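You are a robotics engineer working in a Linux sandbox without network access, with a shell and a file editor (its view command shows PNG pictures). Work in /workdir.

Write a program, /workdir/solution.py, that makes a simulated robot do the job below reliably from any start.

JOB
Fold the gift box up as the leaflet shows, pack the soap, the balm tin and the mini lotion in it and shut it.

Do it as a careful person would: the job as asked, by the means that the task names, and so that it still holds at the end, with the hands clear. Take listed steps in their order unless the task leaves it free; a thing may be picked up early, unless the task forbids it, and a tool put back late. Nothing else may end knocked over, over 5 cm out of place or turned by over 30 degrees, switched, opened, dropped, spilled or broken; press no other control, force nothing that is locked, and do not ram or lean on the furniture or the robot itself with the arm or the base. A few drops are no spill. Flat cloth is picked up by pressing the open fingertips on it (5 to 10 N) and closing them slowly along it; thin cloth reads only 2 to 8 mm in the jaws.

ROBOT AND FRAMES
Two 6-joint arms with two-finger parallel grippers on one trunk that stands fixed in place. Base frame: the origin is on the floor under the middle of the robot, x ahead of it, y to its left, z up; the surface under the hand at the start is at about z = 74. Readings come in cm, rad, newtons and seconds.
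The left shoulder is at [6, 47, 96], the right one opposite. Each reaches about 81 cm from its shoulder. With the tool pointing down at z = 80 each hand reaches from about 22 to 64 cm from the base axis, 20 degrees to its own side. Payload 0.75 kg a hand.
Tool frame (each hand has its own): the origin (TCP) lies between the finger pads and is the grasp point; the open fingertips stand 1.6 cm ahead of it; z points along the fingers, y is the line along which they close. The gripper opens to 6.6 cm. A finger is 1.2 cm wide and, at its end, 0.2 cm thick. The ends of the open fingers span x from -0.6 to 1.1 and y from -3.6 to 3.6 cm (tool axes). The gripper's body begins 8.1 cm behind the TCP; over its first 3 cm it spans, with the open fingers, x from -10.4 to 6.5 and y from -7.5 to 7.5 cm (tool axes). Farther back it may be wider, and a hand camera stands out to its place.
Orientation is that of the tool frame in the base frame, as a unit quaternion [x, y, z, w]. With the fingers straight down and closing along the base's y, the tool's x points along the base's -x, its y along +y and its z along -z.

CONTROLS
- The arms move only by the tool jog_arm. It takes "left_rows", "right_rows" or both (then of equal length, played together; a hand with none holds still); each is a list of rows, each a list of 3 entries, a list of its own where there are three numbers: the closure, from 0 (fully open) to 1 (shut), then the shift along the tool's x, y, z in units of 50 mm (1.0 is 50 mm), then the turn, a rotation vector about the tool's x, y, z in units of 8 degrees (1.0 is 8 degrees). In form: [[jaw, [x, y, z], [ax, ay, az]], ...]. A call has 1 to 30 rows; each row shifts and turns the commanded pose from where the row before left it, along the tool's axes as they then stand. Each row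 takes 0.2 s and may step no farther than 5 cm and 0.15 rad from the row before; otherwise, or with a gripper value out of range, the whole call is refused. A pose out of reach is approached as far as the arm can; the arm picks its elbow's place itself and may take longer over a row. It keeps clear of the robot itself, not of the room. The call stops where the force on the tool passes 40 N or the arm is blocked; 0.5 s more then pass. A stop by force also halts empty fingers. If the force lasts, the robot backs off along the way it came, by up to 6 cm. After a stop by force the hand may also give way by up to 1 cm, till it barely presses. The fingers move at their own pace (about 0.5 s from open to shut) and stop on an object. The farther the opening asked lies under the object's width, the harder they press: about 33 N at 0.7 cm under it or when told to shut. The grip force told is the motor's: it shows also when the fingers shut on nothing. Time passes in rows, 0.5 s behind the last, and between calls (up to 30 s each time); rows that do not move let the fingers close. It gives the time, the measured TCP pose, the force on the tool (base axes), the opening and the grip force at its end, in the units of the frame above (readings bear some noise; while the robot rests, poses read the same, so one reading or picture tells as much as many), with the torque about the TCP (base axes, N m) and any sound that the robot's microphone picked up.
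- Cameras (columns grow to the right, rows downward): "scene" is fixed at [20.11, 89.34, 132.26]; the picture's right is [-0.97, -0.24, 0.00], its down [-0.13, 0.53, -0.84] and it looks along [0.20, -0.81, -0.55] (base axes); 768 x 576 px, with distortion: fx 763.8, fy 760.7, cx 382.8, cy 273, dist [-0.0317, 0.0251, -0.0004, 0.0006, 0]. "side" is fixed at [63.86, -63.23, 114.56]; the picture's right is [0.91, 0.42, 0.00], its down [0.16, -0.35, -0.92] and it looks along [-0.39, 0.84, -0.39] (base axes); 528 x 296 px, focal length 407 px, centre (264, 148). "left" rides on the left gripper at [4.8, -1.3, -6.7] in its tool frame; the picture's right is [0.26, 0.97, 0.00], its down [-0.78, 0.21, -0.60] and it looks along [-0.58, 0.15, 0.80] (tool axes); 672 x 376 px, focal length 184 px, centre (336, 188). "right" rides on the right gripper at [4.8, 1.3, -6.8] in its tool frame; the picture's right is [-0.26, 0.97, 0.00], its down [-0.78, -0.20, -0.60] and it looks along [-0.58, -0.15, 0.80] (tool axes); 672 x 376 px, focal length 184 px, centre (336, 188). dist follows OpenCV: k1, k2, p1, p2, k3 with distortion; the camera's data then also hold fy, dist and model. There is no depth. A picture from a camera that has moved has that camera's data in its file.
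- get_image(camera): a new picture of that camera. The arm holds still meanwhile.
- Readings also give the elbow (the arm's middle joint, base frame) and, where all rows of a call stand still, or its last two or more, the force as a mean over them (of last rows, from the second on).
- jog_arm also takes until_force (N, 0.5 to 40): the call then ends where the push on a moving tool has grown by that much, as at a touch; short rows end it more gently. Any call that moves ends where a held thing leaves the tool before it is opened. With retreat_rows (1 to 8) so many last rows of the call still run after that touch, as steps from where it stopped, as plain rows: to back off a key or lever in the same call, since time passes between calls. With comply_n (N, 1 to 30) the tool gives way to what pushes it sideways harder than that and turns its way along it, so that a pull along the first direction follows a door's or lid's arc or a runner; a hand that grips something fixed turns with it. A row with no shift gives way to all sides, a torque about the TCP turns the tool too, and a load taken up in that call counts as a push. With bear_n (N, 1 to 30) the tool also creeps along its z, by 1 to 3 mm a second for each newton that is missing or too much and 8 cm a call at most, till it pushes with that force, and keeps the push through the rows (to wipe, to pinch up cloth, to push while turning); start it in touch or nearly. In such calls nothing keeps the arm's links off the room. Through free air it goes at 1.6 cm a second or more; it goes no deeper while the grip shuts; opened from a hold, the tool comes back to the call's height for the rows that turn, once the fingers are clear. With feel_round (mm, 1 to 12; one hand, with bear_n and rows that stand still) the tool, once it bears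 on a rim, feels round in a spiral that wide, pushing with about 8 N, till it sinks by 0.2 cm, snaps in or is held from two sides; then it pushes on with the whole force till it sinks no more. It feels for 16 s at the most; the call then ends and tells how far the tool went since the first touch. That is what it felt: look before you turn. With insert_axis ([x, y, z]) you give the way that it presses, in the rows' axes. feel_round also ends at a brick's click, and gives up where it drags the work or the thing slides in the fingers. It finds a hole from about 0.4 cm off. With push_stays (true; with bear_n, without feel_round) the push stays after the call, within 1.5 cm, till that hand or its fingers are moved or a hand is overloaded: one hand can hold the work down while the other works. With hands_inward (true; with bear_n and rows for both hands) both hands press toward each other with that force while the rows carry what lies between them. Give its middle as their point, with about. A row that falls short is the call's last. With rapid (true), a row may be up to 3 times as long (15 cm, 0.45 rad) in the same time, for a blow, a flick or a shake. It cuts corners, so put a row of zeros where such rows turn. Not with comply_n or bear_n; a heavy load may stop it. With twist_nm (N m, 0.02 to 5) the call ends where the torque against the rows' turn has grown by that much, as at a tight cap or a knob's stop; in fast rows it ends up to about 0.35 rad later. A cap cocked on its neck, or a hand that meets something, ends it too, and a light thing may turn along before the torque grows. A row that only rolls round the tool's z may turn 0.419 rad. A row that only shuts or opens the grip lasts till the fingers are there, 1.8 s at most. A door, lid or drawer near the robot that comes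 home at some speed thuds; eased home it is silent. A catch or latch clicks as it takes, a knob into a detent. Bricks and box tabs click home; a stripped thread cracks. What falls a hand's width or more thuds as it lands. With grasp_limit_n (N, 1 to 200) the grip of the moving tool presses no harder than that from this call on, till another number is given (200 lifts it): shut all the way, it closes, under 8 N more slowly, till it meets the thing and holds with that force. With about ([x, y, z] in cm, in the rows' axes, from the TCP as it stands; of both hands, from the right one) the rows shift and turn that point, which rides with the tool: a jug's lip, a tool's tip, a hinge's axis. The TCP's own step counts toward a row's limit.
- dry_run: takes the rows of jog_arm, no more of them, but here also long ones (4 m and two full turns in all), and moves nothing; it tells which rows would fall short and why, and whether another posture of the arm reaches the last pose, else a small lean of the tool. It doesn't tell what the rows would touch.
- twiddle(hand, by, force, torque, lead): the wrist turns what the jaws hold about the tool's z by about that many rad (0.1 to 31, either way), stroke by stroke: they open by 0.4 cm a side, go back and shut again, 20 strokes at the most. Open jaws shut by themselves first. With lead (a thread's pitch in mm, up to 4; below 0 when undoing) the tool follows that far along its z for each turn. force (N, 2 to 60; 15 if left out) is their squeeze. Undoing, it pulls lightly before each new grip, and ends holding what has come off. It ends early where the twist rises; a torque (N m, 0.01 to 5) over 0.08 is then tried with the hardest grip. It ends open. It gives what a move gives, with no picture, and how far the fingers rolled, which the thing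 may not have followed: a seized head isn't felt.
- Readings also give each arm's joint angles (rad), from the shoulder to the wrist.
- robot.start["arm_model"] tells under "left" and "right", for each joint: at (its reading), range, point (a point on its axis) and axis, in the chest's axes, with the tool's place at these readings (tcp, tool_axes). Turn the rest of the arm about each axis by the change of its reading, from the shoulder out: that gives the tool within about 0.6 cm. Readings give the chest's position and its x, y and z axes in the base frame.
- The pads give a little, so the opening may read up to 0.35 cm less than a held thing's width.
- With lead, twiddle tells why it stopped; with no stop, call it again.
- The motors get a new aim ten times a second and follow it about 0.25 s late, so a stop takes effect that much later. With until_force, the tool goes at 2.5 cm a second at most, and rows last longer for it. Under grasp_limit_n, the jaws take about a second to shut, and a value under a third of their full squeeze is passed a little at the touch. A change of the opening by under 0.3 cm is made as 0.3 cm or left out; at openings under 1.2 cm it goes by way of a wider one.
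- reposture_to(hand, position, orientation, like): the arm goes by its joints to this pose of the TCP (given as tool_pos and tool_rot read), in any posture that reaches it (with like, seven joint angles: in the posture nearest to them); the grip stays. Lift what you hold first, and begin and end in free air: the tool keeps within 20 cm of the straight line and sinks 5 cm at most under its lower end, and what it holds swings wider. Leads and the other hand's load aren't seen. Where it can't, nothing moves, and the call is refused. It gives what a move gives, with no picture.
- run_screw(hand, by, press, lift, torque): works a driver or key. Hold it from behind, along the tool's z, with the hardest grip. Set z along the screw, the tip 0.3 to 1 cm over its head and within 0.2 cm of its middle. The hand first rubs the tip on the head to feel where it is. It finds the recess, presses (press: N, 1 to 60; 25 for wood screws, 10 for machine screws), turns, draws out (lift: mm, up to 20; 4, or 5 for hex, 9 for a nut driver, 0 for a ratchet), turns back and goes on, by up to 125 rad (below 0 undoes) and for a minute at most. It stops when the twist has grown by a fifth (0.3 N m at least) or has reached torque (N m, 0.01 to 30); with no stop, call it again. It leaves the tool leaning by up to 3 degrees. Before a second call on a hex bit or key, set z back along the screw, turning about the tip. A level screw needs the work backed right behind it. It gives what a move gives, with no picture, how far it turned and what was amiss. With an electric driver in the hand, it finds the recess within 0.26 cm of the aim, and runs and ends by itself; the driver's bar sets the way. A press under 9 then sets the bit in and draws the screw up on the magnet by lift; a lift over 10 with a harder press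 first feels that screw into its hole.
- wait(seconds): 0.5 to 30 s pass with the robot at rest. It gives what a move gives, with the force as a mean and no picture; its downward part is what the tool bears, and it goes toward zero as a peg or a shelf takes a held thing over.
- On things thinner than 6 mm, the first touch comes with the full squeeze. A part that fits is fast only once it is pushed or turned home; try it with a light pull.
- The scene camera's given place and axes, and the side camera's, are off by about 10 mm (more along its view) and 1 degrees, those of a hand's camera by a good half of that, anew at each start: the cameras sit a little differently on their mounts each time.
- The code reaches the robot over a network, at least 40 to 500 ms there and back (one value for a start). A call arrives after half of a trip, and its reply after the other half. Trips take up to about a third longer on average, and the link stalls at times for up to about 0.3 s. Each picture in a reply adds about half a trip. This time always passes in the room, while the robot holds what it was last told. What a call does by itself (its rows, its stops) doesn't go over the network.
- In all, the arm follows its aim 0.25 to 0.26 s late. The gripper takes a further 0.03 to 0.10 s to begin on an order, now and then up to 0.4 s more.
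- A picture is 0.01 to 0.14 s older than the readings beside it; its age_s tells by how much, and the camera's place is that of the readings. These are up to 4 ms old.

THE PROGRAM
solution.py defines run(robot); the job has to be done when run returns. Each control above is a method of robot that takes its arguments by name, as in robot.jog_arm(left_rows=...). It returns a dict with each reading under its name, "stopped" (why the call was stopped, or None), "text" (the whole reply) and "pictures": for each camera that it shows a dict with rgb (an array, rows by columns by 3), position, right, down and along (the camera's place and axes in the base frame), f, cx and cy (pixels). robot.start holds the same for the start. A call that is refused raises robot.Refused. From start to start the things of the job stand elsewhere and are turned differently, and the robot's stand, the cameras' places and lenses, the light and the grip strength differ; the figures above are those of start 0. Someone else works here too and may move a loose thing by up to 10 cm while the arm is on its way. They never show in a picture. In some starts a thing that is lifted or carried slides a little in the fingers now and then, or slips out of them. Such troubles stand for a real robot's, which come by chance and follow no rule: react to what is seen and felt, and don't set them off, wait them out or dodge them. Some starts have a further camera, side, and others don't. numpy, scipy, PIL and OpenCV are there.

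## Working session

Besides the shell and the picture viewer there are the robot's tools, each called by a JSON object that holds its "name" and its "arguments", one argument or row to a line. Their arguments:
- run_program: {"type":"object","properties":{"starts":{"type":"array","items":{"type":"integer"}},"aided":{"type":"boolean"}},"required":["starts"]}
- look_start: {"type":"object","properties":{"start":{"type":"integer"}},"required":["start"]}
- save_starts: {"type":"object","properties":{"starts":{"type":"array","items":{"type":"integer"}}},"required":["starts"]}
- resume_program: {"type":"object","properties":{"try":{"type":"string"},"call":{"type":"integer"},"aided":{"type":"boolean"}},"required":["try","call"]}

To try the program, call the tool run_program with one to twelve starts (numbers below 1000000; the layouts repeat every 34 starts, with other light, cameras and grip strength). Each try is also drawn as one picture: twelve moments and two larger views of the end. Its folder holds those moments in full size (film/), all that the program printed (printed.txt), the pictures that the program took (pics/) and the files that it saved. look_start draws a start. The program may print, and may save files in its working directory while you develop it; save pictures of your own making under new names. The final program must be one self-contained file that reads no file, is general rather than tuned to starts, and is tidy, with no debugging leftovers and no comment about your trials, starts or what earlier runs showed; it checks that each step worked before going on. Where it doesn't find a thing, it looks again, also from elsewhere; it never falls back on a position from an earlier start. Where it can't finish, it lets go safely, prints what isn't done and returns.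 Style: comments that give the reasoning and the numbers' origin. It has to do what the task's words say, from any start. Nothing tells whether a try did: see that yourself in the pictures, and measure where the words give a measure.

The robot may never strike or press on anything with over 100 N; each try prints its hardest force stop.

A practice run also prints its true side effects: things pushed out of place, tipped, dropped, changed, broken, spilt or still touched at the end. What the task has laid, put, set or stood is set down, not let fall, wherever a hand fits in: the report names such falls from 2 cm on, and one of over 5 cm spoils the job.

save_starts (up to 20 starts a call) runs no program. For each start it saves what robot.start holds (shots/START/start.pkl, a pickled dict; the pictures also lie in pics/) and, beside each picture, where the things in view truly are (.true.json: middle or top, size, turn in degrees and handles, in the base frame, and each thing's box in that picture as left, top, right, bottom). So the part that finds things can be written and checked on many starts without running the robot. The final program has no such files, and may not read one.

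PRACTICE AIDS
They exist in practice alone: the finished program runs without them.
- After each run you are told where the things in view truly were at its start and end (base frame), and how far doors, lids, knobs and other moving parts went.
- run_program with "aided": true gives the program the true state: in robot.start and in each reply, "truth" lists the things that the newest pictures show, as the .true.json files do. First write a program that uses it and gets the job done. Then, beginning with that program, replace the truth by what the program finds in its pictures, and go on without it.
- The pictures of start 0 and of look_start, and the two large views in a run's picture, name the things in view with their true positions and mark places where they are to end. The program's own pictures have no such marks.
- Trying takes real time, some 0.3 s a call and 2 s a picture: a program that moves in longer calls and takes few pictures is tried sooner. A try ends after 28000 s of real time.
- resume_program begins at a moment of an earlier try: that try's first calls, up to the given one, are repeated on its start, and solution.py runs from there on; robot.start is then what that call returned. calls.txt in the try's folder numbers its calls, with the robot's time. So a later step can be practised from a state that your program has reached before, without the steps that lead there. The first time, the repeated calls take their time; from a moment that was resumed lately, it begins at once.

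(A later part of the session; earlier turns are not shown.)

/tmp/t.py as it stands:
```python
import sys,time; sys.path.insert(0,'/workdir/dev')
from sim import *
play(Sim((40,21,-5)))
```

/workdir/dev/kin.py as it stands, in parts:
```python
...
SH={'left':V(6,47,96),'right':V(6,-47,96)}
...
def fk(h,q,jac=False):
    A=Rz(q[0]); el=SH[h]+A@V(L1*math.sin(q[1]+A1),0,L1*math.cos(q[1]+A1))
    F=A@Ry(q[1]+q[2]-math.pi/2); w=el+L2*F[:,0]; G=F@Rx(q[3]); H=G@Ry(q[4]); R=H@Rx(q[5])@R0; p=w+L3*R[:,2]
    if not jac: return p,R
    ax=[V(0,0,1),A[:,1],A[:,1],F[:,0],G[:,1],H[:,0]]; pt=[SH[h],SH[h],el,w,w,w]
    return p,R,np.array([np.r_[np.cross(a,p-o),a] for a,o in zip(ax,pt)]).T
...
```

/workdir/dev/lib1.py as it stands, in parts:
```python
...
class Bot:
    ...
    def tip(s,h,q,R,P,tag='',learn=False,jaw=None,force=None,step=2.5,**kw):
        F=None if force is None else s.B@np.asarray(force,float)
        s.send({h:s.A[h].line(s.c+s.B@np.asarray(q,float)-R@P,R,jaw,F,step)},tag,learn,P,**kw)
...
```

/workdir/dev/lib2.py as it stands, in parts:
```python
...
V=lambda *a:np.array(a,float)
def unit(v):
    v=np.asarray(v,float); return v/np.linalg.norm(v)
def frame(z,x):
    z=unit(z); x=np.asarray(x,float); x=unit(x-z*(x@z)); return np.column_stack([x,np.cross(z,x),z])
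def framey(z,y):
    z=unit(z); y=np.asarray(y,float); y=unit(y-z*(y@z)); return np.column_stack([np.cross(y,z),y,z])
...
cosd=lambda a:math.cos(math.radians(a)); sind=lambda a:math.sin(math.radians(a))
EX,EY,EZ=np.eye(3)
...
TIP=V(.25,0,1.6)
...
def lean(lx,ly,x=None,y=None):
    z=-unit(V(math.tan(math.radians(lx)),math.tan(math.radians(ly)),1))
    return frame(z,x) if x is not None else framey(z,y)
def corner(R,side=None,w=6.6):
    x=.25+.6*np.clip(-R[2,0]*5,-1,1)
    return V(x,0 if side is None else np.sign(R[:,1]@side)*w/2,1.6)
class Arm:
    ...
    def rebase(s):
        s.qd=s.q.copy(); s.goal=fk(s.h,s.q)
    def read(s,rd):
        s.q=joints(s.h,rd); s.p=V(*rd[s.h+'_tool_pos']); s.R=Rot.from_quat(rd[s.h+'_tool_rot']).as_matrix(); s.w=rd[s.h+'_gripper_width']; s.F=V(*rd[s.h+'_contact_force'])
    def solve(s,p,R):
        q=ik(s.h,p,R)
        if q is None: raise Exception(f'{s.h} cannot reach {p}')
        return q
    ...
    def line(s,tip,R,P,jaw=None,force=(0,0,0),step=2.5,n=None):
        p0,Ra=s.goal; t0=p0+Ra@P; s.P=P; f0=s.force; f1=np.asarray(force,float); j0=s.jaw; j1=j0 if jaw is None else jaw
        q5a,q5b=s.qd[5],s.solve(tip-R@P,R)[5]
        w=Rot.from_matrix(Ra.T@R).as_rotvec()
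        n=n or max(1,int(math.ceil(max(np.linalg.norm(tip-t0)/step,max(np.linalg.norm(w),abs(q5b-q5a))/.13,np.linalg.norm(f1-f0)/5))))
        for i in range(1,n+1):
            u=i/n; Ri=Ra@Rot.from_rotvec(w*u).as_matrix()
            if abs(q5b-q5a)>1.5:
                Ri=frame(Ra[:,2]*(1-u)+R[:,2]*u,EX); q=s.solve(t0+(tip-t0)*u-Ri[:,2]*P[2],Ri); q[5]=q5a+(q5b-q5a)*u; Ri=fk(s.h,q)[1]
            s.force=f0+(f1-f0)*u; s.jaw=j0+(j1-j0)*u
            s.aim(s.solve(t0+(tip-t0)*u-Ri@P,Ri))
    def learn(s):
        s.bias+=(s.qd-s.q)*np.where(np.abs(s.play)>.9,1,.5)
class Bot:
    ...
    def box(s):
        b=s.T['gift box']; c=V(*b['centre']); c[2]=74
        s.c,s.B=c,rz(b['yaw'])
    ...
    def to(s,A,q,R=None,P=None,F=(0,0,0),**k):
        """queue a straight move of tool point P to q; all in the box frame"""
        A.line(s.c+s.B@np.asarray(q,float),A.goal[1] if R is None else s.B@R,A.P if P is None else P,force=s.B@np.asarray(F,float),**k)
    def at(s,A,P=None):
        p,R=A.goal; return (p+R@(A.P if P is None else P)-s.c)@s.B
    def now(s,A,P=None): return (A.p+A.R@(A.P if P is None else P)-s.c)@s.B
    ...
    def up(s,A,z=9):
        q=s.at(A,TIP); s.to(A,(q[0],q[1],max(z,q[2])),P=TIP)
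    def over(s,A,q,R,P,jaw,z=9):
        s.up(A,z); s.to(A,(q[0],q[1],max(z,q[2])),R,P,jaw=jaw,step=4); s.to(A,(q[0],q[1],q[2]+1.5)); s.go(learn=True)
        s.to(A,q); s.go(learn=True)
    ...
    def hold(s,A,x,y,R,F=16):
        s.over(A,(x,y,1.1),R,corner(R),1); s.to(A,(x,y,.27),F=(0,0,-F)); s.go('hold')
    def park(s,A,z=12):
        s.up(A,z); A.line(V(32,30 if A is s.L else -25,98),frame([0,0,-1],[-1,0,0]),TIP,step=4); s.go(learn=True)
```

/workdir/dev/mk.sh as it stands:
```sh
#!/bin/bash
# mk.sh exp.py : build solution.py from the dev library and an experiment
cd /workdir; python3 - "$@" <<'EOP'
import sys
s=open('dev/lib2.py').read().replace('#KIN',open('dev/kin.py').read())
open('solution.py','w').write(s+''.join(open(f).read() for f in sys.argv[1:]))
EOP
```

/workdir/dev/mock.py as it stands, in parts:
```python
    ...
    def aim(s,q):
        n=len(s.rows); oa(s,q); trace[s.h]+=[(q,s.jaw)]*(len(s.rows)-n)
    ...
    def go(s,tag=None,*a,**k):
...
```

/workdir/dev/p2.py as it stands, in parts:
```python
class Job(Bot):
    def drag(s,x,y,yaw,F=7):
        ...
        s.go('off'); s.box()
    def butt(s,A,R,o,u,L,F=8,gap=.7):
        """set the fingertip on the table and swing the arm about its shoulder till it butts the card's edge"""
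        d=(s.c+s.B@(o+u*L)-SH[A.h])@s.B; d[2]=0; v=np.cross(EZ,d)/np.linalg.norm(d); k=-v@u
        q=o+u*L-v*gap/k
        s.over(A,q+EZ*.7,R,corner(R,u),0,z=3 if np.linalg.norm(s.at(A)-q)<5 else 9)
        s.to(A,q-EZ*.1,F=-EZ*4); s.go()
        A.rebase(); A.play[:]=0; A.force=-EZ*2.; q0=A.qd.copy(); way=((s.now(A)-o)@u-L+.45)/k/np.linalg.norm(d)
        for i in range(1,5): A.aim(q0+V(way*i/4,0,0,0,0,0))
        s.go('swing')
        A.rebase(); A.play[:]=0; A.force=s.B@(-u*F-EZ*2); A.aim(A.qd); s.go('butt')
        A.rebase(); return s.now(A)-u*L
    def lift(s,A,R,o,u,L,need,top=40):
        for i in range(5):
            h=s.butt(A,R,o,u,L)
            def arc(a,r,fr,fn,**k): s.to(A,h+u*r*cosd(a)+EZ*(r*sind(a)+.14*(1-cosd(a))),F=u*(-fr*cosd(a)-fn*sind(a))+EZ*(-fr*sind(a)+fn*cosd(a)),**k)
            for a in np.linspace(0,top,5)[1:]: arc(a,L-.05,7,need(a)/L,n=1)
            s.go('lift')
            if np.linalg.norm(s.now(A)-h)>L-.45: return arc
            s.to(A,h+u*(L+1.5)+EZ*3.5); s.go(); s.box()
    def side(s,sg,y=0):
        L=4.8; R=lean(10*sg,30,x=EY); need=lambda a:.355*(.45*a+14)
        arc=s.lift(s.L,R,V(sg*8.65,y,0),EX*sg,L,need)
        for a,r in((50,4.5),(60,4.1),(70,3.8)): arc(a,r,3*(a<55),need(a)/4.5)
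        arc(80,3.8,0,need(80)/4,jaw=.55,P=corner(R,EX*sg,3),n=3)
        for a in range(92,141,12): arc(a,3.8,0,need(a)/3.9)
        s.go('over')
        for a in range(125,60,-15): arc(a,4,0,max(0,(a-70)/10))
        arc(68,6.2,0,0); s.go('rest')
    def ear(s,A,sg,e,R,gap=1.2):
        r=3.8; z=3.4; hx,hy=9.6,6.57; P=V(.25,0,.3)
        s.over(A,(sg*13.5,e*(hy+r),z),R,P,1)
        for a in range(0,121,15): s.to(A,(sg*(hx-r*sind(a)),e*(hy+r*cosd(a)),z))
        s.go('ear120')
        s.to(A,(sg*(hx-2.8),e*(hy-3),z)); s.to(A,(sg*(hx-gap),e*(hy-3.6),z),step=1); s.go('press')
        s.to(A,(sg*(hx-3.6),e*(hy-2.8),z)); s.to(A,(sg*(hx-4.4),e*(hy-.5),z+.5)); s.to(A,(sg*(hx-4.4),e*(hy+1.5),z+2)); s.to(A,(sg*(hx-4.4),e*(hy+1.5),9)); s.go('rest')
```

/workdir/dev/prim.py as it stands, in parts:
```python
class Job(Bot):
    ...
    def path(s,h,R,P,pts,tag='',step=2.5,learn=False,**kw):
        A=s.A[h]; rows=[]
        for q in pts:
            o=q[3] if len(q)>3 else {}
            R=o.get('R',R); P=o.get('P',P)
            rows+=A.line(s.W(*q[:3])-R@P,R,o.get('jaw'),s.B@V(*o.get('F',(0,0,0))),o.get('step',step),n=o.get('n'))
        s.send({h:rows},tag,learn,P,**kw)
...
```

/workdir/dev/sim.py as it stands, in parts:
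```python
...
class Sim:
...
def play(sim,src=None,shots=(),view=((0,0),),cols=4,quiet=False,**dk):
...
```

```bash
cd /workdir; python3 - <<'E'
s=open('/workdir/dev/p2.py').read()
s=s[:s.index("    def butt(")]+'''    def butt(s,A,R,o,u,L,F=8,gap=.7):
        """set the fingertip on the table and slide it till it butts the card's edge"""
        d=(s.c+s.B@(o+u*L)-SH[A.h])@s.B; d[2]=0; D=np.linalg.norm(d); v=np.cross(EZ,d)/D; k=-v@u
        if D>45: v,k=-u,1
        q=o+u*L-v*gap/k
        s.over(A,q+EZ*.7,R,corner(R,u),0,z=2.5 if np.linalg.norm(s.at(A)-q)<8 else 9)
        s.to(A,q-EZ*.1,F=-EZ*4); s.go(); q=s.now(A); way=(q-o)@u-L
        if D>45:
            s.to(A,q-u*way,F=-u*4-EZ*4,step=.3); s.to(A,q-u*way,F=-u*F-EZ*(4.5 if d@u<0 else 2))
        else:
            A.rebase(); A.play[:]=0; A.force=-EZ*2.; q0=A.qd.copy()
            for i in range(1,5): A.aim(q0+V((way+.45)/k/D*i/4,0,0,0,0,0))
            s.go('swing'); A.rebase(); A.play[:]=0; A.force=s.B@(-u*F-EZ*2); A.aim(A.qd)
        s.go('butt'); A.rebase(); h=s.now(A)-u*L
        def arc(a,r,fr,fn,**k): s.to(A,h+u*r*cosd(a)+EZ*(r*sind(a)+.14*(1-cosd(a))),F=u*(-fr*cosd(a)-fn*sind(a))+EZ*(-fr*sind(a)+fn*cosd(a)),**k)
        return h,arc
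    def lift(s,A,R,o,u,L,need,top=35):
        for i in range(5):
            h,arc=s.butt(A,R,o,u,L)
            for a in np.linspace(0,top,5)[1:]: arc(a,L-.05,7,need(a)/L,n=1)
            s.go('lift'); held=np.linalg.norm(s.now(A)-h)>L-.45
            if held: arc(top*.6,L,5,need(0)/L*.5)
            arc(top*.5,L+1.2,0,0); s.go('free'); s.box()
            if held: return
    def side(s,sg,R,y1,y2):
        L=4.8; need=lambda a:.355*(.45*a+14); A=s.L; u=EX*sg; o=V(sg*8.65,y2,0)
        s.lift(A,R,V(sg*8.65,y1,0),u,L,need)
        def arc(a,r,fr,fn,dz=0,**k): s.to(A,o+u*r*cosd(a)+EZ*(r*sind(a)+.14*(1-cosd(a))+dz),F=u*(-fr*cosd(a)-fn*sind(a))+EZ*(-fr*sind(a)+fn*cosd(a)),**k)
        s.to(A,o+u*(L+.9)+EZ*.1); s.go()
        arc(1,L-.5,2,0)
        for a,r in((10,4.3),(20,4.1),(30,3.9),(40,3.7),(55,3.6),(68,3.6)): arc(a,r,3*(a<35),need(a)/4.5)
        s.go('scoop')
        arc(80,3.6,0,need(80)/4,jaw=.55,P=corner(R,u,3),n=3)
        for a in range(92,141,12): arc(a,3.7,0,need(a)/3.9)
        s.go('over')
        for a in range(125,60,-15): arc(a,4,0,max(0,(a-70)/10))
        arc(62,6.4,0,0); s.go('rest')
'''+s[s.index("    def ear("):]
open('/workdir/dev/p2.py','w').write(s)
E
cat > dev/e10.py <<'E'
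def run(robot):
    b=Job(robot); b.box(); L,R=b.L,b.R
    if 'pictures' in robot.start: b.drag(40,21,-5); b.up(L,12); b.go()
    b.hold(R,-1,-5,lean(-15,-42,x=-EY),20)
    b.side(1,lean(10,25,x=-EY),-2,1); b.box(); b.side(-1,lean(-10,-3,x=-EY),0,3); b.box()
    b.hold(R,0,-14.5,lean(0,-42,x=-EY),20)
    for sg,e,lx,ly in((1,1,-10,20),(-1,1,5,0),(-1,-1,8,10),(1,-1,-15,15)): b.box(); b.ear(L,sg,e,lean(lx,ly,x=-EY))
    b.park(L); b.park(R)
E
dev/mk.sh dev/p2.py dev/e10.py;  python3 /tmp/t.py | sed 's/ F [-0-9,]*//' | cut -c1-150 | head -26; python3 dev/mock.py 33
```

```text
#3 hold r -1.1,-5.1,0.3 e -0.1,-0.1,0.0 | 0.0,0.0,0.1 -5.0   
       base/rF1:24
#7 butt l 13.4,-1.9,0.0 e -0.0,0.0,0.0 | 0.0,0.0,0.1 -5.0   
       table/lF-1:2 base/rF1:21 rside/lF-1:5
#8 lift l 12.6,-1.9,2.8 e 0.1,0.0,0.0 | -0.0,0.0,0.1 -5.0  rs=35 
       base/rF1:22 rside/lF-1:7
#9 free l 14.4,-1.9,1.9 e 0.0,-0.0,0.0 | -0.0,0.0,0.1 -5.0  rs=12 
       base/rF1:22
#11 scoop l 10.2,1.0,3.7 e 0.2,-0.0,0.2 | -0.0,0.0,0.1 -5.0  rs=70 
       base/rF1:21 rside/lF-1:3
#12 over l 6.3,1.0,3.2 e 0.5,-0.0,0.5 w3.0 | -0.0,0.0,0.1 -5.0  rbe=-5 rfe=-5 rs=129 
       base/rfront ear:18 base/rback ear:20 base/rF1:20 rside/lF-1:10 rfront ear/front wall:5 rback ear/back wall:5
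#13 rest l 11.7,1.0,5.7 e 0.0,-0.0,0.0 w3.0 | -0.1,0.1,0.1 -4.3  rbe=-3 rfe=-3 rs=64 
       base/rF1:21
#17 swing l -14.4,-3.2,0.1 e -1.6,-1.7,0.1 w6.2 | 4.9,-2.1,0.1 -5.8  ls=1 rfe=-1 rs=60 
       table/lF1:188 base/rF1:23
#18 butt l -14.3,-3.4,0.2 e 0.1,-0.2,0.1 w6.4 | 4.9,-2.1,0.1 -5.8  rfe=-1 rs=60 
       table/lF-1:106 table/lF1:48 base/rF1:20
#19 lift l -13.4,-3.1,1.3 e -0.0,0.4,-1.7 | 4.9,-2.1,0.1 -5.8  rs=60 
       table/lF-1:99 base/rF1:22
#20 free l -13.7,-3.1,0.9 e 1.5,0.4,-1.1 | 4.9,-2.1,0.1 -5.8  rs=61 
       table/lF-1:102 base/rF1:20
#24 swing l -20.2,-2.0,0.0 e -6.8,-7.2,-0.0 | -0.1,0.0,0.1 -5.9  rs=61 
       table/lF1:132 base/rF1:19 lside/lF-1:79
#25 butt l -20.2,-2.0,0.0 e -0.0,-0.0,-0.0 | -0.1,0.0,0.1 -5.9  rs=61 
       table/lF1:166 base/rF1:22 lside/lF-1:41
33 17 None {'lleaf': 1.9}
33 21 None {'gg': 0.1}
33 22 None {'gg': 0.5}
33 23 None {'gg': 0.5}
33 24 swing {'gg': 0.8}
33 25 butt {'gg': 1.4}
33 26 lift {'gg': 0.4}
33 27 free {'gg': 0.4}
33 28 None {'gg': 1.8}
33 29 scoop {'gg': 0.9}
33 30 over {'gg': 0.8}
33 31 rest {'gg': 0.6}
33 49 rest {'gg': 0.3}
33 50 None {'gg': 0.5}
33 54 rest {'gg': 0.8}
33 55 None {'gg': 1.9}
```

```bash
cd /workdir; python3 - <<'E'
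s=open('/workdir/dev/lib2.py').read()
a=s.index("            if abs(q5b-q5a)>1.5:"); b=s.index("            s.force=f0+")
s=s[:a]+s[b:]
s=s.replace("        q5a,q5b=s.qd[5],s.solve(tip-R@P,R)[5]\n","").replace("max(np.linalg.norm(w),abs(q5b-q5a))/.13","np.linalg.norm(w)/.13")
s=s.replace("    def learn(s):",'''    def travel(s,tip,R,P,jaw=None):
        """by the joints, so that the wrist never winds up; the tip is kept on the straight line's height"""
        qa,qb=s.qd,s.solve(tip-R@P,R); ta=s.goal[0]+s.goal[1]@P; s.P=P; s.force=np.zeros(3); s.jaw=s.jaw if jaw is None else jaw
        n=int(max(np.linalg.norm(tip-ta)/4,np.abs(qb-qa).max()/.14))+1
        for i in range(1,n+1):
            q=qa+(qb-qa)*i/n; p,Ri=fk(s.h,q); dz=ta[2]+(tip[2]-ta[2])*i/n-(p+Ri@P)[2]
            if dz>0: q[1]-=dz/np.linalg.norm((p-SH[s.h])[:2])
            s.aim(q)
    def learn(s):''')
s=s.replace("s.up(A,z); s.to(A,(q[0],q[1],max(z,q[2])),R,P,jaw=jaw,step=4);","s.up(A,z); A.travel(s.c+s.B@V(q[0],q[1],max(z,q[2]+1.5)),s.B@R,P,jaw);")
s=s.replace("A.line(V(32,30 if A is s.L else -25,98),frame([0,0,-1],[-1,0,0]),TIP,step=4)","A.travel(V(36,26 if A is s.L else -18,96),frame([0,0,-1],[-1,0,0]),TIP)")
open('/workdir/dev/lib2.py','w').write(s)
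E
cat > dev/e10.py <<'E'
def run(robot):
    b=Job(robot); b.box(); L,R=b.L,b.R
    if 'pictures' in robot.start: b.drag(40,21,-5); b.up(L,12); b.go()
    b.hold(R,-1,-5,lean(-15,-42,x=-EY),20)
    b.side(1,lean(10,25,x=-EY),-2,1); b.box(); b.side(-1,lean(-7,36,x=-EY),-2,1); b.box()
    b.hold(R,0,-14.5,lean(0,-42,x=-EY),20)
    for sg,e,lx,ly in((-1,1,10,30),(1,1,-10,20),(1,-1,-15,15)): b.box(); b.ear(L,sg,e,lean(lx,ly,x=-EY))
    b.up(R); b.go(); b.box(); b.hold(L,1,2,lean(5,35,x=-EY),20); b.ear(R,-1,-1,lean(0,-40,x=-EY))
    b.park(R); b.park(L)
E
dev/mk.sh dev/p2.py dev/e10.py;  python3 /tmp/t.py | sed 's/ F [-0-9,]*//' | cut -c1-150 | grep '^#' | tail -n +7; python3 dev/mock.py 33
```

```text
#13 rest l 11.7,1.0,5.7 e 0.0,-0.0,0.0 w3.0 | -0.1,0.1,0.1 -4.3  rbe=-3 rfe=-3 rs=64 
#17 swing l -9.6,-5.2,6.2 e 4.1,3.1,-0.0 | -3.6,1.5,0.1 -6.7  ls=4 rbe=-2 rfe=-2 rs=61 
#18 butt l -9.4,-5.2,6.1 e 0.2,0.0,-0.0 | -3.5,1.5,0.1 -6.7  ls=4 rbe=-2 rfe=-2 rs=61 
#19 lift l -9.1,-4.2,6.1 e -0.6,1.0,-2.8 | -3.5,1.5,0.1 -6.6  ls=3 rbe=-2 rfe=-1 rs=61 
#20 free l -9.9,-4.4,6.0 e 0.4,0.8,-2.0 | -3.4,1.4,0.1 -6.6  ls=3 rbe=-1 rfe=-1 rs=61 
#22 scoop l -19.0,-1.3,0.0 e -9.0,-2.3,-3.4 | 0.2,-0.0,0.1 -7.8  lfe=1 rbe=-1 rfe=-1 rs=61 
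#23 over l -17.8,-1.0,-0.0 e -11.9,-2.0,-2.6 w3.1 | 0.1,0.1,0.1 -8.4  lbe=1 lfe=1 rbe=-1 rfe=-1 rs=61 
#24 rest l -19.6,2.2,0.0 e -8.0,1.2,-5.7 w2.9 | 0.1,0.1,0.1 -8.4  lbe=1 lfe=1 rbe=-1 rfe=-1 rs=61 
#27 hold r -0.1,-14.7,0.3 e -0.1,-0.2,-0.0 | 0.8,-1.6,0.1 -7.5  iw=1 lbe=1 rbe=-1 rfe=-1 rs=61 
#30 ear120 l -4.1,3.8,3.9 e 2.2,-0.9,0.5 | 0.0,0.1,0.1 -7.6  iw=1 rs=61 wt=-1 
#31 press l -6.2,2.0,3.9 e 2.2,-0.9,0.5 | 0.0,0.1,0.1 -7.5  iw=1 rs=61 wt=-1 
#32 rest l -3.0,7.0,9.8 e 2.2,-1.0,0.8 | 0.0,0.1,0.1 -7.5  iw=1 rs=61 wt=-1 
#35 ear120 l 6.5,5.5,3.4 e 0.2,0.8,-0.0 | -0.0,0.0,0.1 -7.5  iw=1 rbe=133 rs=68 wt=-1 
#36 press l 8.2,3.5,3.2 e -0.2,0.6,-0.2 | 0.0,-0.0,0.1 -7.7  iw=1 rbe=163 rs=53 wt=-1 
#37 rest l 5.1,8.1,8.9 e -0.1,0.1,-0.1 | 0.1,-0.0,0.1 -7.7  iw=1 rbe=83 rs=59 wt=-1 
#40 ear120 l 6.7,-6.5,4.5 e 0.4,-1.8,1.1 | -0.2,0.1,0.2 -6.9 1 bw=1 fw=-2 iw=1 lbe=1 rbe=82 rfe=131 rs=84 wt=1 
#41 press l 8.5,-4.3,4.1 e 0.1,-1.3,0.7 | -0.2,0.1,0.1 -6.8  iw=1 lbe=1 rbe=82 rfe=154 rs=50 
#42 rest l 5.6,-8.2,9.4 e 0.4,-0.2,0.4 | -0.3,0.2,0.1 -6.8  rbe=82 rfe=78 rs=60 
#46 hold l 1.0,2.2,0.3 e 0.0,0.2,0.0 | 0.0,-0.0,0.1 -7.4  rbe=81 rfe=77 rs=61 
#49 ear120 r -6.3,-4.7,3.4 e 0.0,-0.0,-0.0 | 0.0,-0.0,0.1 -7.4  rbe=81 rfe=76 rs=61 
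#50 press r -8.4,-2.9,3.4 e 0.0,0.0,0.0 | 0.0,-0.0,0.1 -7.4  rbe=81 rfe=76 rs=61 
#51 rest r -5.2,-8.0,9.1 e 0.0,0.1,0.1 | 0.0,-0.0,0.1 -7.4  rbe=81 rfe=76 rs=61 
33 17 None {'lleaf': 1.9}
33 21 None {'gg': 0.2}
33 49 rest {'gg': 0.8}
33 50 None {'gg': 1.2}
33 54 None {'rq4': 1.8, 'rplat': 0.4}
33 55 None {'rq4': 1.7, 'rplat': 0.3}
33 56 ear120 {'rq4': 1.8}
```

```bash
cd /workdir; python3 - <<'E'
s=open('/workdir/dev/lib2.py').read()
s=s.replace("s.up(A,z); A.travel(s.c","""s.up(A,z); a=s.at(A,TIP)
        if A is s.L and a[0]*q[0]<-9 and min(a[1],q[1])<4: A.travel(s.c+s.B@V(0,6,z),s.B@R,P,jaw)
        A.travel(s.c""")
s=s.replace("        s.bias+=(s.qd-s.q)","        if np.linalg.norm(s.p-s.goal[0])<3: s.bias+=(s.qd-s.q)")
open('/workdir/dev/lib2.py','w').write(s)
E
sed -i 's/b.ear(R,-1,-1,lean(0,-40,x=-EY))/b.ear(R,-1,-1,lean(12,-40,x=-EY))/' dev/e10.py
dev/mk.sh dev/p2.py dev/e10.py;  python3 /tmp/t.py | sed 's/ F [-0-9,]*//' | cut -c1-150 | grep '^#' | tail -n +8; python3 dev/mock.py 33
```

```text
#17 swing l -13.4,-1.8,0.0 e -0.4,-0.4,0.0 | 0.0,0.0,0.1 -4.3  rbe=-2 rfe=-2 rs=61 
#18 butt l -13.4,-1.7,0.0 e 0.0,0.0,-0.0 | 0.0,0.0,0.1 -4.3  rbe=-2 rfe=-2 rs=61 
#19 lift l -12.6,-1.7,2.7 e -0.1,0.0,-0.0 | 0.0,0.0,0.1 -4.3  ls=34 rbe=-2 rfe=-2 rs=61 
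#20 free l -14.3,-1.7,1.9 e 0.0,0.0,0.0 | 0.0,0.0,0.1 -4.3  ls=12 rbe=-2 rfe=-2 rs=61 
#22 scoop l -10.1,0.7,3.7 e -0.1,-0.3,0.2 | 0.1,-0.0,0.1 -4.5  ls=71 rbe=-1 rfe=-1 rs=61 
#23 over l -6.0,0.8,2.9 e -0.2,-0.2,0.3 w3.0 | 0.2,-0.0,0.1 -4.7  lbe=-10 lfe=-10 ls=133 rbe=-1 rfe=-1 rs=61 
#24 rest l -11.7,1.0,5.7 e -0.0,0.0,-0.0 w3.0 | 0.2,-0.0,0.1 -4.9  lbe=-3 lfe=-3 ls=67 rbe=-1 rfe=-1 rs=61 
#27 hold r -0.1,-14.7,0.3 e -0.1,-0.2,-0.0 | -0.5,-1.1,0.1 -5.3  iw=1 lbe=-2 lfe=-2 ls=64 rbe=-1 rfe=-1 rs=60 wt=-1 
#30 ear120 l -6.2,5.1,3.2 e 0.1,0.4,-0.2 | 0.0,0.0,0.2 -5.3  lbe=136 lfe=-1 ls=68 rbe=-1 rfe=-1 rs=60 
#31 press l -7.8,3.4,3.4 e 0.6,0.4,0.0 | -0.0,0.0,0.3 -5.1 1 bw=-2 fw=1 lbe=160 lfe=-1 ls=54 rbe=-1 rfe=-1 rs=60 
#32 rest l -5.2,8.1,9.0 e 0.0,-0.0,0.0 | -0.0,0.0,0.1 -5.0  lbe=81 lfe=-1 ls=61 rs=60 
#35 ear120 l 7.3,5.4,3.8 e 1.0,0.8,0.4 | 0.0,0.0,0.1 -5.1  iw=1 lbe=80 lfe=-1 ls=63 rbe=139 rs=66 wt=-1 
#36 press l 8.8,3.3,3.6 e 0.4,0.4,0.2 | 0.1,0.0,0.1 -5.3  iw=1 lbe=80 lfe=-1 ls=63 rbe=165 rs=49 wt=-1 
#37 rest l 5.7,7.9,9.4 e 0.5,-0.1,0.4 | 0.1,0.0,0.1 -5.4  iw=1 lbe=79 lfe=-1 ls=63 rbe=84 rs=58 
#40 ear120 l 6.4,-5.7,4.0 e 0.1,-1.0,0.6 | -0.1,0.0,0.1 -5.1  iw=1 lbe=79 lfe=-1 ls=63 rbe=83 rfe=138 rs=76 
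#41 press l 8.1,-3.8,3.7 e -0.3,-0.8,0.3 | -0.1,0.0,0.1 -5.1  iw=1 lbe=79 ls=63 rbe=83 rfe=159 rs=53 wt=-1 
#42 rest l 5.3,-7.6,8.6 e 0.1,0.4,-0.4 | -0.1,0.0,0.1 -5.1  lbe=79 ls=63 rbe=83 rfe=81 rs=58 
#46 hold l 0.8,2.2,0.3 e -0.2,0.2,0.0 | 0.0,-0.0,0.1 -5.9  lbe=78 ls=63 rbe=82 rfe=80 rs=60 
#49 ear120 r -6.0,-5.0,3.1 e 0.3,-0.3,-0.3 | 0.0,-0.0,0.1 -5.9  lbe=78 lfe=135 ls=69 rbe=82 rfe=79 rs=60 
#50 press r -7.2,-3.6,3.3 e 1.2,-0.6,-0.1 | -0.0,0.0,0.1 -6.2  lbe=78 lfe=152 ls=56 rbe=82 rfe=79 rs=60 
#51 rest r -5.1,-7.9,9.3 e 0.1,0.2,0.3 | -0.0,0.1,0.1 -6.3  lbe=78 lfe=77 ls=60 rbe=82 rfe=79 rs=60 
33 17 None {'lleaf': 1.9}
33 21 None {'gg': 1.4}
33 49 rest {'gg': 0.8}
33 50 None {'gg': 1.2}
33 54 None {'rplat': 1.5}
33 55 None {'rplat': 1.5}
33 56 ear120 {'rext': 1.6}
33 57 press {'rext': 0.8}
33 58 rest {'rext': 0.7}
```

```bash
cd /workdir; cat >> dev/p2.py <<'E'
    def front_up(s):
        A=s.R; L=10; u=-EY; o=V(0,-6.9,0); R=lean(0,-35,x=-EX)
        for i in range(5):
            h,arc=s.butt(A,R,o,u,L,F=6)
            for a in (5,10,15): arc(a,L-.05,5,1,n=1)
            s.go('lift'); held=np.linalg.norm(s.now(A)-h)>L-.4
            arc(12,L,2,0); arc(9,L+1.2,0,0); s.go('free'); s.box()
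            if held: break
        need=lambda a:.46*(.45*a+14)
        def arc(a,r,fr,fn,**k): s.to(A,o+u*r*cosd(a)+EZ*(r*sind(a)+.14*(1-cosd(a))),F=u*(-fr*cosd(a)-fn*sind(a))+EZ*(-fr*sind(a)+fn*cosd(a)),**k)
        s.to(A,o+u*(L+.8)+EZ*.05,F=-EZ); s.go()
        for a,r in((1,9.3),(6,8),(15,6.5),(30,5),(50,4.2),(70,3.8),(85,3.8),(98,3.8)): arc(a,r,0,need(a)/r*(a>20))
        s.go('up')
        arc(70,3.8,0,3); arc(40,4.5,0,0); arc(22,11.5,0,0); arc(40,13,0,0); s.go('rest')
    def shift(s,A,x,y):
        q=s.at(A); c0=s.c.copy(); c1=V(x,y,74); n=int(np.linalg.norm(c1-c0)/1.5)+1
        s.to(A,q,F=-EZ*7)
        for i in range(1,n+1): s.c=c0+(c1-c0)*i/n; s.to(A,q,F=-EZ*7+unit(c1-c0)@s.B*3,n=1)
        s.to(A,q,F=-EZ*7); s.to(A,q,F=-EZ*20); s.go('shift'); s.box()
    def roll(s,X=0):
        A=s.R
        def key(Y,z,lam,w,gam,fy=0,fz=0,**k):
            y=V(0,cosd(lam),sind(lam)); R=framey(-(cosd(gam)*V(0,-sind(lam),cosd(lam))-sind(gam)*EX),y)
            return dict(q=(X,Y,z),R=R,P=corner(R,EY,max(w,.9)),F=(0,fy,fz),jaw=1-w/6.6,**k)
        k=key(-15.5,5,45,0,0); s.over(A,k['q'],k['R'],k['P'],1,z=11)
        for k in((-12.3,6.1,45,0,0),(-9.8,7.6,45,4,0,2,1),(-6.8,8.3,48,6,0,3,0)): s.to(A,**key(*k))
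        s.go('K2')
        for i,k in enumerate(((-4.4,7.6,48,5.6,0,3,-3),(-3.3,5.7,40,5,5,1,-6),(-3.9,3.4,22,3.4,18,1,-6),(-5.2,2.3,8,1.9,28,0,-3),(-6.1,2,0,0,30,0,0))):
            s.to(A,**key(*k,n=4)); s.go(f'K{i+3}')
E
cat > dev/e11.py <<'E'
def run(robot):
    b=Job(robot); b.box(); L,R=b.L,b.R
    b.hold(L,1,3,lean(5,35,x=-EY),20)
    b.front_up(); b.shift(L,39,13); b.roll()
E
dev/mk.sh dev/p2.py dev/e11.py; cat > /tmp/t.py <<'E'
import sys,time; sys.path.insert(0,'/workdir/dev')
from sim import *
f={'left side':130,'right side':130}; f.update({a+b+' ear':155 for a in('left','right') for b in(' front',' back')})
play(Sim((40,21,-5),f),shots=('lift','up','K2','K3','K4','K5','K6','K7'),at=(0,-5,6),scale=16)
E
cat > dev/t <<'E'
#!/bin/bash
python3 /tmp/t.py | sed 's/ F [-0-9,]*//; s/ [lr]be=[-0-9]*//g' | cut -c1-170
E
chmod +x dev/t; dev/t; python3 dev/mock.py 33
```

```text
#3 hold l 0.8,3.2,0.3 e -0.2,0.2,0.0 | 0.0,-0.0,0.1 -5.0  lfe=78 ls=63 rfe=78 rs=63 
       base/lF-1:24
#7 butt r -0.3,-16.9,0.1 e -0.2,-0.0,0.0 | 0.0,-0.0,0.1 -5.0  lfe=77 ls=62 rfe=77 rs=62 
       table/rF-1:7 base/lF-1:28 inner wall/rF-1:2
#8 lift r -0.3,-16.4,2.9 e -0.0,0.1,0.2 | 0.0,0.0,0.1 -5.0  fw=7 iw=9 lfe=77 ls=62 rfe=77 rs=62 wt=10 
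       base/lF-1:24 inner wall/rF-1:5
#9 free r -0.2,-17.9,1.9 e 0.0,0.0,0.0 | 0.0,0.0,0.1 -5.0  fw=3 iw=3 lfe=77 ls=62 rfe=77 rs=62 wt=3 
       base/lF-1:24
EXC right cannot reach [39.81 15.56 81.11] ['run:241', 'front_up:220', 'arc:218']
33 3 None {'rq4': 1.6}
33 4 None {'rq4': 1.5}
33 5 None {'rq4': 1.5}
33 6 butt {'rq4': 1.5}
33 7 lift {'rq4': 1.5}
33 8 free {'rq4': 1.6}
33 9 None {'rq4': 1.5}
33 10 up {'rq4': 1.5}
33 11 rest {'rq4': 1.8}
33 13 None {'rq4': 2.0}
33 15 K2 {'rq4': 1.8}
33 16 K3 {'rq4': 1.8}
33 17 K4 {'rq4': 1.5}
33 18 K5 {'rq4': 2.0}
33 20 K7 {'rext': 0.6}
```

View /workdir/pics/s.png

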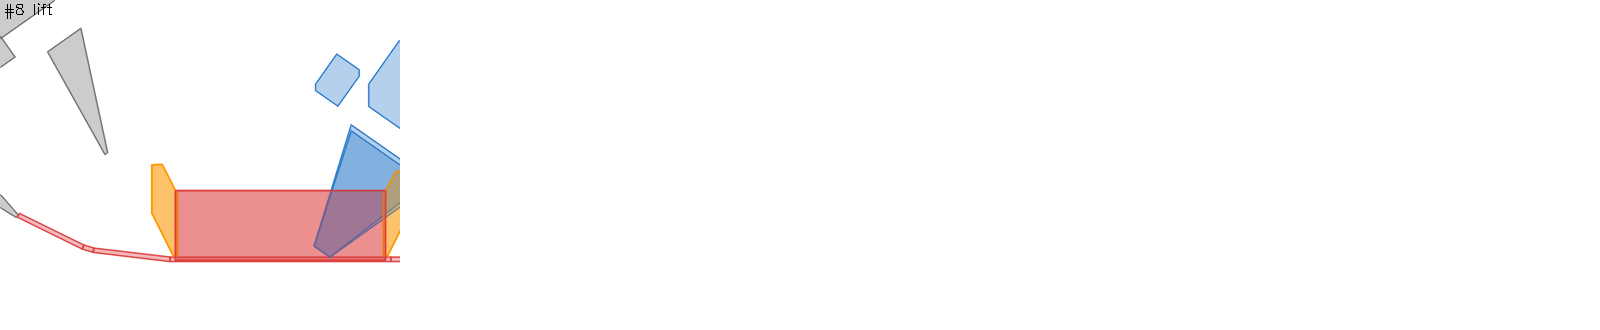

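```bash
cd /workdir; ls dev runs; wc -l dev/*.py
```

```text
dev:
L
a4.py
a5.py
a6.py
e1.py
e10.py
e11.py
e2.py
e3.py
e4.py
e5.py
e6.py
e7.py
e8.py
e9.py
geom.py
geom2.py
kin.py
leaf.py
lib0.py
lib1.py
lib2.py
maps.py
mk.sh
mock.py
p2.py
prim.py
sim.py
t

runs:
003_start10
004_start33
005_start33
006_start33
007_start33
008_start33
009_start33
010_start33
011_start33
012_start33
013_start33
014_start33
   16 dev/a4.py
   21 dev/a5.py
   14 dev/a6.py
   18 dev/e1.py
    9 dev/e10.py
    4 dev/e11.py
   18 dev/e2.py
   15 dev/e3.py
   18 dev/e4.py
   28 dev/e5.py
   20 dev/e6.py
   19 dev/e7.py
   25 dev/e8.py
    8 dev/e9.py
   40 dev/geom.py
   31 dev/geom2.py
   27 dev/kin.py
   26 dev/leaf.py
   62 dev/lib0.py
   82 dev/lib1.py
  123 dev/lib2.py
   20 dev/maps.py
   56 dev/mock.py
   87 dev/p2.py
   60 dev/prim.py
  126 dev/sim.py
  973 total
```

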